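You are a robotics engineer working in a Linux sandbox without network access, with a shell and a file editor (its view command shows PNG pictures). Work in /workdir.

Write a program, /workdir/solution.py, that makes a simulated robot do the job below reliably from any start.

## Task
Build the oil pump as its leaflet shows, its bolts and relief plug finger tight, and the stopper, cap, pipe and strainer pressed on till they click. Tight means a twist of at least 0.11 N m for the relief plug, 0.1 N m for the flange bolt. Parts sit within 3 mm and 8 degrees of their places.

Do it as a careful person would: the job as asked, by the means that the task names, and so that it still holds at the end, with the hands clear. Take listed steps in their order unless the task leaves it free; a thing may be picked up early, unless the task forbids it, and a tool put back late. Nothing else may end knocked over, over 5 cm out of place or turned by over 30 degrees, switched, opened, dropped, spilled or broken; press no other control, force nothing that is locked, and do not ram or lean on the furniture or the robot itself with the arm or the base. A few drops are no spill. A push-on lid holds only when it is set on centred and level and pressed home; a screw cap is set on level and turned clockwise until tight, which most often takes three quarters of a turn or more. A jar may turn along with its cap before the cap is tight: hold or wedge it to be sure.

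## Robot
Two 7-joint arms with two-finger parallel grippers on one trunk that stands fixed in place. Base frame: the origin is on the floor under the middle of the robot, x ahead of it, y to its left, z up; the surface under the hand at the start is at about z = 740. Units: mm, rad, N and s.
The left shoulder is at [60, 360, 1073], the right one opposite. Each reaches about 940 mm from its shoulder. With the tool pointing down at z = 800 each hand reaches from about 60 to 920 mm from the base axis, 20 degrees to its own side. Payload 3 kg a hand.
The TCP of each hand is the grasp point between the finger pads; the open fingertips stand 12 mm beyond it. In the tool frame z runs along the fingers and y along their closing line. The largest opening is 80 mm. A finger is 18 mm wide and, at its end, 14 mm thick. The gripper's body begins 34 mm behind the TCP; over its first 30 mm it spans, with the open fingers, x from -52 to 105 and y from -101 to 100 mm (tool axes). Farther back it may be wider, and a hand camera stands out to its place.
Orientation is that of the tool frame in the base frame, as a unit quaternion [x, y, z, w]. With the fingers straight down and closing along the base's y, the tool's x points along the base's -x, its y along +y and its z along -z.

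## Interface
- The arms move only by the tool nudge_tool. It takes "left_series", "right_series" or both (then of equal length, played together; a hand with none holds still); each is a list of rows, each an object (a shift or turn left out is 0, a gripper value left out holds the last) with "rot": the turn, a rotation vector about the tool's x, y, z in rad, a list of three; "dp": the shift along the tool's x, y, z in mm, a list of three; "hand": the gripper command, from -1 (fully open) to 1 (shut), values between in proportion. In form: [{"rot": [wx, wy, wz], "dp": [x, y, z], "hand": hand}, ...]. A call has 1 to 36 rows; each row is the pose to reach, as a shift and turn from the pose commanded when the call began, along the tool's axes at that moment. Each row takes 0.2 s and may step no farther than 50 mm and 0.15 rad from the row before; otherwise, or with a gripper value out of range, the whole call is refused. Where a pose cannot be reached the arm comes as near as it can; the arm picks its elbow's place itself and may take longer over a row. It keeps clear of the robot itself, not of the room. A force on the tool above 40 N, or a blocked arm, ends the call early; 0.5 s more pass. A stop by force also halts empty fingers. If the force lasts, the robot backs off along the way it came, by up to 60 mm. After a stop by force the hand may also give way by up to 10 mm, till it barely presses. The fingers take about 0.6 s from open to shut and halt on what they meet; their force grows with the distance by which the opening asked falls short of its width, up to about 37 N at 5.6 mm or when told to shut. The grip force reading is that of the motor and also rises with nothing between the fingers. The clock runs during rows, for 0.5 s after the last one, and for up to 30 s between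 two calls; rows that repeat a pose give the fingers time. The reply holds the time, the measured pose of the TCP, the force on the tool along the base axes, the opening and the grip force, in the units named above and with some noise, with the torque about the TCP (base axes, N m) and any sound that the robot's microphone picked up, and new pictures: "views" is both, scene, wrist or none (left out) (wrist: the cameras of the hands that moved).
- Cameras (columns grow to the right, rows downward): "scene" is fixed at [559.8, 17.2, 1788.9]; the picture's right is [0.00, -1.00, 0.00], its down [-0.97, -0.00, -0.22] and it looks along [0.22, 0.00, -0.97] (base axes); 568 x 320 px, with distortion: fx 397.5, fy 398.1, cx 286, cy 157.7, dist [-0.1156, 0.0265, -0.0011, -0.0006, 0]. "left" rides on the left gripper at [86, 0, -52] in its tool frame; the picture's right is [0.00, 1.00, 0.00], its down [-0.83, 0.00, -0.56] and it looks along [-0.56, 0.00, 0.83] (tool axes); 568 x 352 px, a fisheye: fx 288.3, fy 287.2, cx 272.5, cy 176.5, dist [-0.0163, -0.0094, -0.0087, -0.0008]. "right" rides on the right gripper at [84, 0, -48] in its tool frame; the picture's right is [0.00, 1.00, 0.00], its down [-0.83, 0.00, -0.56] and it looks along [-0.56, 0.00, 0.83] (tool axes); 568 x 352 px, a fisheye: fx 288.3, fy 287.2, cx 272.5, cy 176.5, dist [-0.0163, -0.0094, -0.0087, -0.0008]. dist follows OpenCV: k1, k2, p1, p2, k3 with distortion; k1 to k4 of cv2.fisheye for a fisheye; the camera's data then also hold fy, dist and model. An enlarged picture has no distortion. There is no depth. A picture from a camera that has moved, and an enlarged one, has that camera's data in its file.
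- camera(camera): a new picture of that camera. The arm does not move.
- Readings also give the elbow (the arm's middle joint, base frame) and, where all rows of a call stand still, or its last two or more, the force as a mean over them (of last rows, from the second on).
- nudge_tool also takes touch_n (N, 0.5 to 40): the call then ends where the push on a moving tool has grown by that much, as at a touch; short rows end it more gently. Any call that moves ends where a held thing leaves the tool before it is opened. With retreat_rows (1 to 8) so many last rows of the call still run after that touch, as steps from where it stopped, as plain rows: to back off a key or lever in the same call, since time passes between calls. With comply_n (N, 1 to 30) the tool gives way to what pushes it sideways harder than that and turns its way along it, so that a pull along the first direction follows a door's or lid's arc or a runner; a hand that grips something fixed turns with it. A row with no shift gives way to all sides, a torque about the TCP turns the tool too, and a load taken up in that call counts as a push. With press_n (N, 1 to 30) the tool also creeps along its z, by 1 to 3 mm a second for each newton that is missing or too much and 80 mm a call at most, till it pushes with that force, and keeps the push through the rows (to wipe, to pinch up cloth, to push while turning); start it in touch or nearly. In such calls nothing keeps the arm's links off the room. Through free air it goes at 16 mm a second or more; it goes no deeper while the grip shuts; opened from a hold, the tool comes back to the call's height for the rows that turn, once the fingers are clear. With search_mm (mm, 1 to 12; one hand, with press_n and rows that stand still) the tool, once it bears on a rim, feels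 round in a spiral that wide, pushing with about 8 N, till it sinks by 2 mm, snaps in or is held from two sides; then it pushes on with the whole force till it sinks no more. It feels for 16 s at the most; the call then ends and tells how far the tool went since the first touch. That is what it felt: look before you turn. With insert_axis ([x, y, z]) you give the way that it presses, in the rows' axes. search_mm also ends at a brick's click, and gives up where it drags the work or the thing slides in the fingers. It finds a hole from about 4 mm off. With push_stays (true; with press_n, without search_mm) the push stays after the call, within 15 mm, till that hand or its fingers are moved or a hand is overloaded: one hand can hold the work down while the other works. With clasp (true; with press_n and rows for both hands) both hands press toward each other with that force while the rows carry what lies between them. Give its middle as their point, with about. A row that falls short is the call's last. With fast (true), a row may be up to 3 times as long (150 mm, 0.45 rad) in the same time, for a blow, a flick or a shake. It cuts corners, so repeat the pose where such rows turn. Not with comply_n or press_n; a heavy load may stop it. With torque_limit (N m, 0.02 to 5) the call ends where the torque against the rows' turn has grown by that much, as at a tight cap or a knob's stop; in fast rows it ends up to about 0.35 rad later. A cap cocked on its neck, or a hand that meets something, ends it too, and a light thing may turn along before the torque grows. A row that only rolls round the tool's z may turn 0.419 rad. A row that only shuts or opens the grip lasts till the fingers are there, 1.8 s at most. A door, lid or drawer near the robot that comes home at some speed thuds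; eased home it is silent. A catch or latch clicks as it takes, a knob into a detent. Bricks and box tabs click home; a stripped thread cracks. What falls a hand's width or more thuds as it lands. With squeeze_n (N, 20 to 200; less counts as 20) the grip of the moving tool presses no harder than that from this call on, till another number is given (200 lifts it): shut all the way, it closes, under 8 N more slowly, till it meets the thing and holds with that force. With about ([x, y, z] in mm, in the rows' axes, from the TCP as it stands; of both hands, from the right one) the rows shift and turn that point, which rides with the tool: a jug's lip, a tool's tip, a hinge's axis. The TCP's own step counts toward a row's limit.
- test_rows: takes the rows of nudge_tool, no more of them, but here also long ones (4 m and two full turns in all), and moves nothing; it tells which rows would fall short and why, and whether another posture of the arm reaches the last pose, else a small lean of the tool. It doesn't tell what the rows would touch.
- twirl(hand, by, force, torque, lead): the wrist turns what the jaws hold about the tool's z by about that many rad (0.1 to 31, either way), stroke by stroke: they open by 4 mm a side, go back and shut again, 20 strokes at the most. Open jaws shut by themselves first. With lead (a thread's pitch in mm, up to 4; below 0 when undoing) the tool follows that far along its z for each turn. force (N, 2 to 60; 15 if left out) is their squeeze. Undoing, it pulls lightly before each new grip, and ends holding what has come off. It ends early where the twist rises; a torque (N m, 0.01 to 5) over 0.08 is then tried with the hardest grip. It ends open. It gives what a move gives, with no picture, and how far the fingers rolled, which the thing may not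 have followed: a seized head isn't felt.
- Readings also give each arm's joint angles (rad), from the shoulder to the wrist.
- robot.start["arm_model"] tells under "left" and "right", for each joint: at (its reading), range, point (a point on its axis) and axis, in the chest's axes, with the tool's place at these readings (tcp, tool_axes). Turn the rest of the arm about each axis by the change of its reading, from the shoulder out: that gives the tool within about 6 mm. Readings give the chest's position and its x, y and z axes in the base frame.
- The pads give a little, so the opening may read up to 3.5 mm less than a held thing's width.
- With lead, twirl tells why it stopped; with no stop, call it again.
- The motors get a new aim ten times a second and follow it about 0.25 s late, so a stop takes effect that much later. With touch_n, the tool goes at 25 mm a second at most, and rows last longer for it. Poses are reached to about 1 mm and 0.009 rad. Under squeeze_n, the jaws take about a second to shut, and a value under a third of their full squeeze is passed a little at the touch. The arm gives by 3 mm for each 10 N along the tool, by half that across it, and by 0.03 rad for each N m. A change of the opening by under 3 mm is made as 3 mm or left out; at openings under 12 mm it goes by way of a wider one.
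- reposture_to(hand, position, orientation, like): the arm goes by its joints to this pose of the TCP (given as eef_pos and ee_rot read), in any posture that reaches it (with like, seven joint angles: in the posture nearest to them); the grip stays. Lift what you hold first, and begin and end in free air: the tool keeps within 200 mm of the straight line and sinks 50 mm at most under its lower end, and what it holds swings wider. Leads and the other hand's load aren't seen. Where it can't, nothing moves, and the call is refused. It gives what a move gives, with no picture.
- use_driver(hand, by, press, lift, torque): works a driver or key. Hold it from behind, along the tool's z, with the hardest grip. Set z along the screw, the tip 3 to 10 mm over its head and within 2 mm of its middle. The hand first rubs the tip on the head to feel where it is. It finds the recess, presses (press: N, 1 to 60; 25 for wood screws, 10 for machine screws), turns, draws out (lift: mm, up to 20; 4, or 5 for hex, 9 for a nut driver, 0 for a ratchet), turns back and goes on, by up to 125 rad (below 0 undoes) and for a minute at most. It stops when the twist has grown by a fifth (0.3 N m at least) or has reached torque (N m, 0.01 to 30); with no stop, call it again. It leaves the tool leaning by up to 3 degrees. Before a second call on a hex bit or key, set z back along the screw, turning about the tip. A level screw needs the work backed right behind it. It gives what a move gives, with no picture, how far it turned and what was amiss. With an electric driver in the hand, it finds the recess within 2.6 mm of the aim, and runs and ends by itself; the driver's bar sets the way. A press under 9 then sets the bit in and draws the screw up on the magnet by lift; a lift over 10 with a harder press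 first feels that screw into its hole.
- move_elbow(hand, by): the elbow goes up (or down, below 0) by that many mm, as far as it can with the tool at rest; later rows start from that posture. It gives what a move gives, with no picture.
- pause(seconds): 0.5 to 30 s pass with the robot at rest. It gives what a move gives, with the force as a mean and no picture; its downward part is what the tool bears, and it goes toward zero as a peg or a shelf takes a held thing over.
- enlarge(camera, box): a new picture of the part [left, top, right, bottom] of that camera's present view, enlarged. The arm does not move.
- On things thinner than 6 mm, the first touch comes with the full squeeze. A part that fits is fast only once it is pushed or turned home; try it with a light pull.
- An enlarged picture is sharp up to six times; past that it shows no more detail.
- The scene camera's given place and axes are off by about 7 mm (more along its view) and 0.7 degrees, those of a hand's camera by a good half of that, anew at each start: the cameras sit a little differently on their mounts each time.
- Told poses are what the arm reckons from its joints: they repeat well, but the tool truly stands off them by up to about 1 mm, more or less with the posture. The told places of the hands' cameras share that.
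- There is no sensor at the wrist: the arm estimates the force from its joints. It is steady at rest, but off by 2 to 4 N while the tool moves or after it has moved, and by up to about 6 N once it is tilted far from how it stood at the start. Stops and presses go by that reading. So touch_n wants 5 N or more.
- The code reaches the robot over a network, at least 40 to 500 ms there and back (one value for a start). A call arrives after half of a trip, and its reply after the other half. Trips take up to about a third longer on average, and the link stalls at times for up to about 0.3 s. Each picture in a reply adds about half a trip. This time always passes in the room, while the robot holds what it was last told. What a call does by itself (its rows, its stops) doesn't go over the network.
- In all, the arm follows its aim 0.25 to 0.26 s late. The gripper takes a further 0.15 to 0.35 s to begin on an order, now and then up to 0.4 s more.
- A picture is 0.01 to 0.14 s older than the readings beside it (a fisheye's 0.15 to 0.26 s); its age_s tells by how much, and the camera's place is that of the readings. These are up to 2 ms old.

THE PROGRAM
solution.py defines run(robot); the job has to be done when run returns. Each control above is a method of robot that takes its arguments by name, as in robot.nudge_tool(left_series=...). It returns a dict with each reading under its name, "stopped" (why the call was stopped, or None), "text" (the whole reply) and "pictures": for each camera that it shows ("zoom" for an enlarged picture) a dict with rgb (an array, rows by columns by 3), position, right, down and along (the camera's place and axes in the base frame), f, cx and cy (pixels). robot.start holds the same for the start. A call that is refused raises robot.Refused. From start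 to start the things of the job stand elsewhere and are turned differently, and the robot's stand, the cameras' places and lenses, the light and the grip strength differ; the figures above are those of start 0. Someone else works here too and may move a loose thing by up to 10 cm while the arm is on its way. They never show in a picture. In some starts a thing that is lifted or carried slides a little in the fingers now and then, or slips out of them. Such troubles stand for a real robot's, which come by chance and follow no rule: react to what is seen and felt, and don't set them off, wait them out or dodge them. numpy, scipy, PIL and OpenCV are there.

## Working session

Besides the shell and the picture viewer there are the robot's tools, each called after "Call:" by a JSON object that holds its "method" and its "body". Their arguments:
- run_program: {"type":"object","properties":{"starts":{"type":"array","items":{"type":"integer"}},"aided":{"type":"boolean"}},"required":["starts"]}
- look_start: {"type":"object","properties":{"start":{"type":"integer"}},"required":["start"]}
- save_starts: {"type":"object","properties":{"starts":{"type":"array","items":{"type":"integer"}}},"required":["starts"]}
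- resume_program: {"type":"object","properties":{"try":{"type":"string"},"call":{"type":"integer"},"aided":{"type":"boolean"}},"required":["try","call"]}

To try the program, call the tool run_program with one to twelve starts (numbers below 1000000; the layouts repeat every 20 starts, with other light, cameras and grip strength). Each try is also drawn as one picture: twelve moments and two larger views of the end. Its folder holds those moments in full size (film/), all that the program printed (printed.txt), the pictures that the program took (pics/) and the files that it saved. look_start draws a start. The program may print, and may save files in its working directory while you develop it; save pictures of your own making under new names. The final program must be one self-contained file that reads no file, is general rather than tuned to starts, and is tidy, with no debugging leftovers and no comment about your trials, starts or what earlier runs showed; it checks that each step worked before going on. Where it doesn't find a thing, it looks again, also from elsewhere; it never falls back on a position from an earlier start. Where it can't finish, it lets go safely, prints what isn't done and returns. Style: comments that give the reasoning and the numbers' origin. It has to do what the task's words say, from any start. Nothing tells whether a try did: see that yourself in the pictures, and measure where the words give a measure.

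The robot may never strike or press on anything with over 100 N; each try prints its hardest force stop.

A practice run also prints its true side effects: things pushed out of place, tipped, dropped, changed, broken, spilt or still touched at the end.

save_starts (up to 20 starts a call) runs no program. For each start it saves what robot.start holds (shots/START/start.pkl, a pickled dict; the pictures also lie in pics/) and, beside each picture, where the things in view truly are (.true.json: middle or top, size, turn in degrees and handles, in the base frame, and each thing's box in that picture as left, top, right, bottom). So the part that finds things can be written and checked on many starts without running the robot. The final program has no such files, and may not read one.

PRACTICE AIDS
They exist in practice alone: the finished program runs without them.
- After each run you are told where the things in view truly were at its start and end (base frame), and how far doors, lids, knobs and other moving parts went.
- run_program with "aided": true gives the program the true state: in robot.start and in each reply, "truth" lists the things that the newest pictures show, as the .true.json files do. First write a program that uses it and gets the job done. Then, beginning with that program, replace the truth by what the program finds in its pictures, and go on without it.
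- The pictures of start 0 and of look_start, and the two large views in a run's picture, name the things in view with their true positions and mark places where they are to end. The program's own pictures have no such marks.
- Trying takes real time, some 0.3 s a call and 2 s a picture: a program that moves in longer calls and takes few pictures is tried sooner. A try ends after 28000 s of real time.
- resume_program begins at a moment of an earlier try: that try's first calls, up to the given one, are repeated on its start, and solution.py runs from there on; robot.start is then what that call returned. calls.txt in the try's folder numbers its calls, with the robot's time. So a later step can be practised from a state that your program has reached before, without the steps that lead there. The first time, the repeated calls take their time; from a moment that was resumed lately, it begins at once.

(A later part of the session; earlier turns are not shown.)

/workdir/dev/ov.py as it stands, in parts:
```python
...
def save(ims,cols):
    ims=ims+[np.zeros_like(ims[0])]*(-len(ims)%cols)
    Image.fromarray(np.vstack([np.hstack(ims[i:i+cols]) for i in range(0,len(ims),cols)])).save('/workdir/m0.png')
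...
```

```bash
cd /workdir && python3 -c "
import glob
from PIL import Image, ImageDraw
fs=sorted(glob.glob('runs/034_*/film.png'))
W=Image.new('RGB',(4*400,3*300))
for k,f in enumerate(fs):
    i=Image.open(f).convert('RGB').crop((880,700,1280,1000)); ImageDraw.Draw(i).text((3,3),f.split('/')[-2],fill=(255,255,255)); W.paste(i,(400*(k%4),300*(k//4)))
W.save('m1.png')
"; for d in runs/034_*; do cmp $d/solution.py solution.py || echo differs $d; done
```

```text
(no output)
```

View /workdir/m1.png

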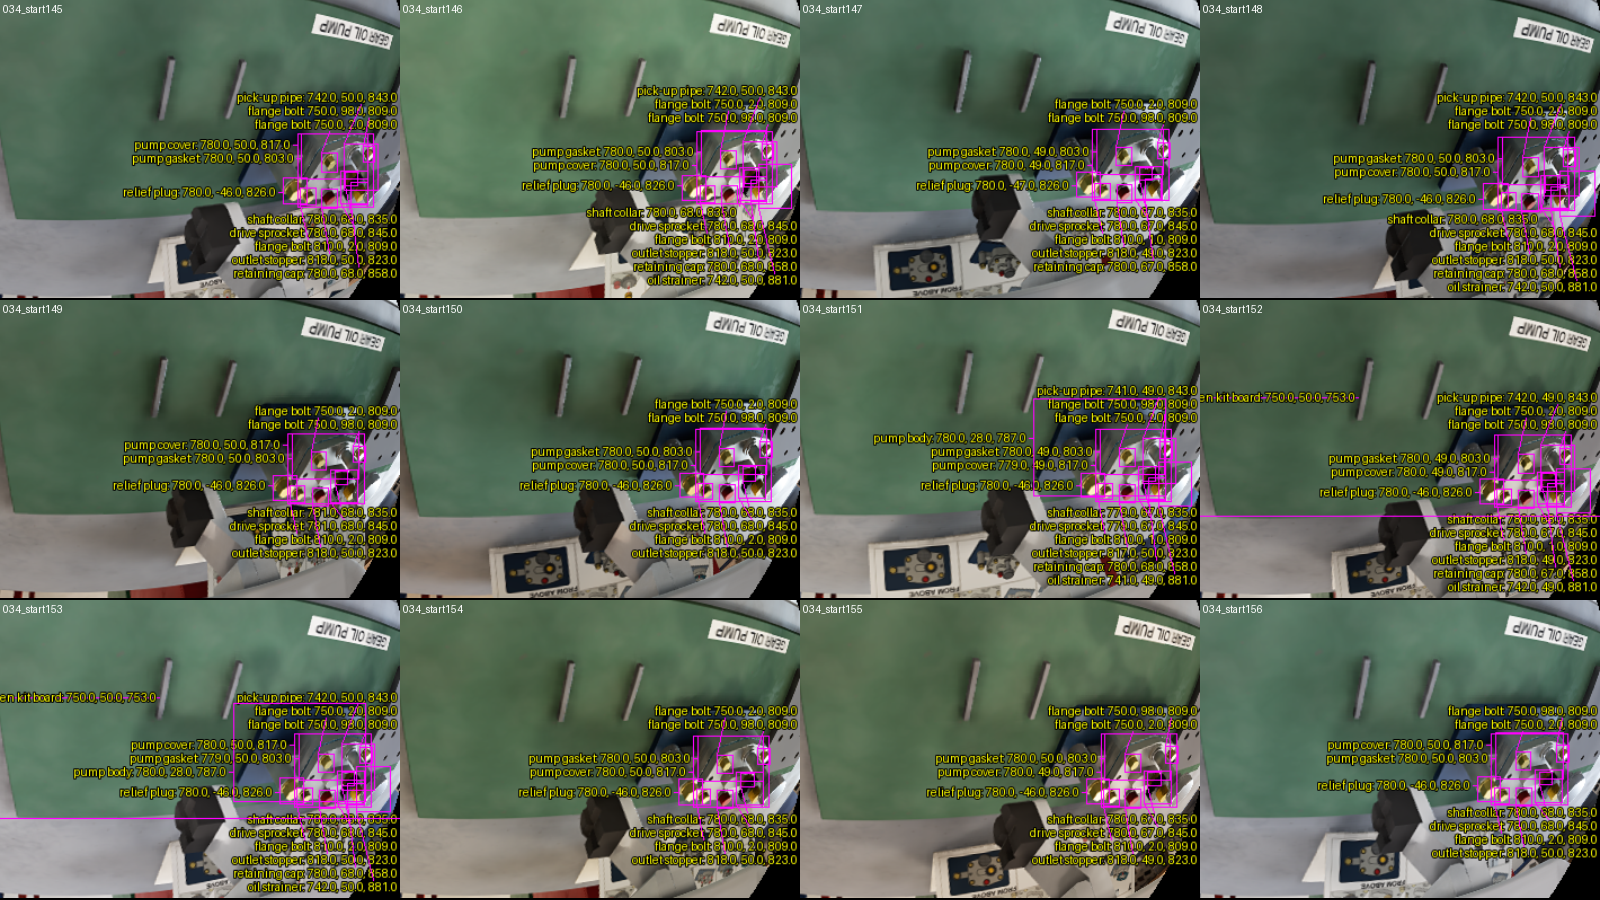

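```bash
cd /workdir && python3 -c "
import glob,re
from PIL import Image, ImageDraw
ss=[145,147,149,150,154,155,156,146]
W=Image.new('RGB',(4*420,4*280))
for k,s in enumerate(ss):
    ps=sorted(glob.glob(f'runs/034_start{s}/pics/*.png')+glob.glob(f'runs/034_start{s}/pics/*.jpg'),key=lambda p:int(re.match(r'\d+',p.split('/')[-1]).group()))
    print(s,ps[-1],len(ps))
    i=Image.open(ps[-1]).convert('RGB'); i.thumbnail((420,280)); ImageDraw.Draw(i).text((3,3),str(s),fill=(255,255,0)); W.paste(i,(420*(k%4),560*(k//4)))
    f=sorted(glob.glob(f'runs/034_start{s}/film/*.png'))[-1]
    j=Image.open(f).convert('RGB'); w,h=j.size
    j=j.crop((int(w*.5-w*.13),int(h*.52-w*.087),int(w*.5+w*.13),int(h*.52+w*.087))).resize((420,280),Image.LANCZOS); W.paste(j,(420*(k%4),560*(k//4)+280))
W.save('m2.png')
"
```

```text
145 runs/034_start145/pics/1331_zoom.png 222
147 runs/034_start147/pics/1297_zoom.png 219
149 runs/034_start149/pics/1232_zoom.png 182
150 runs/034_start150/pics/1228_zoom.png 179
154 runs/034_start154/pics/1211_zoom.png 176
155 runs/034_start155/pics/1228_zoom.png 181
156 runs/034_start156/pics/1279_zoom.png 187
146 runs/034_start146/pics/1511_zoom.png 290
```

View /workdir/m2.png

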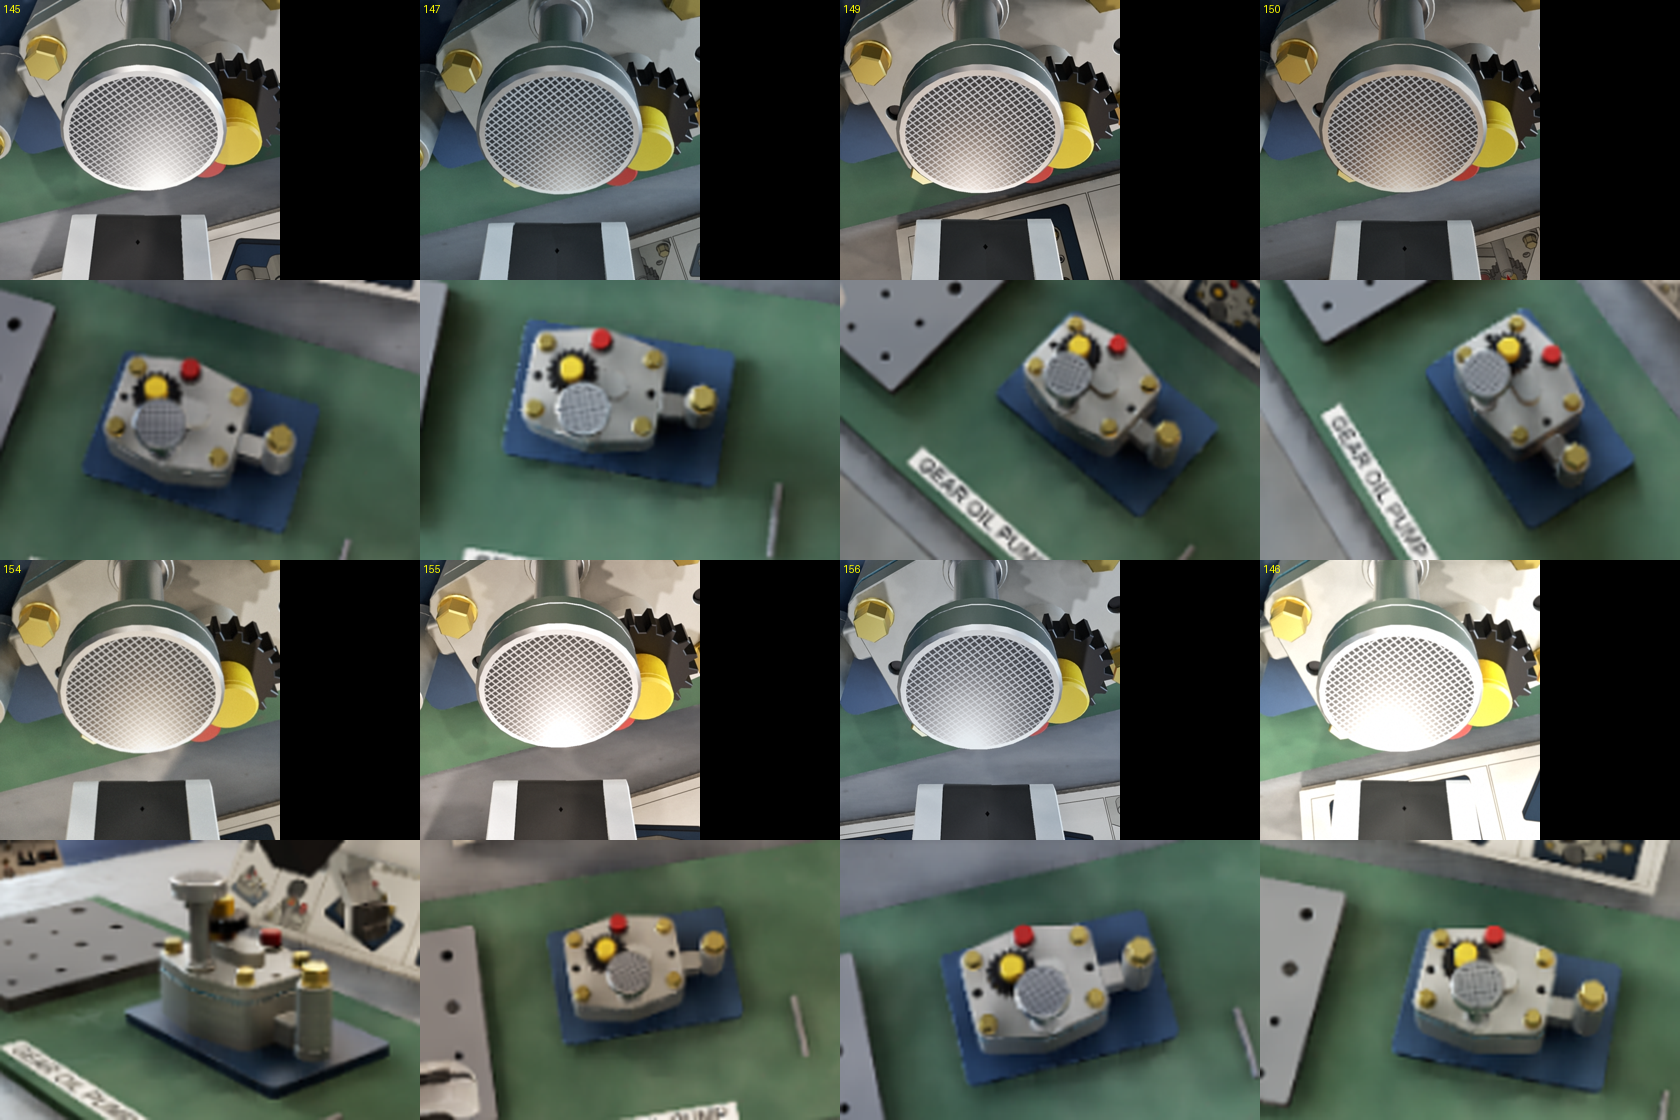

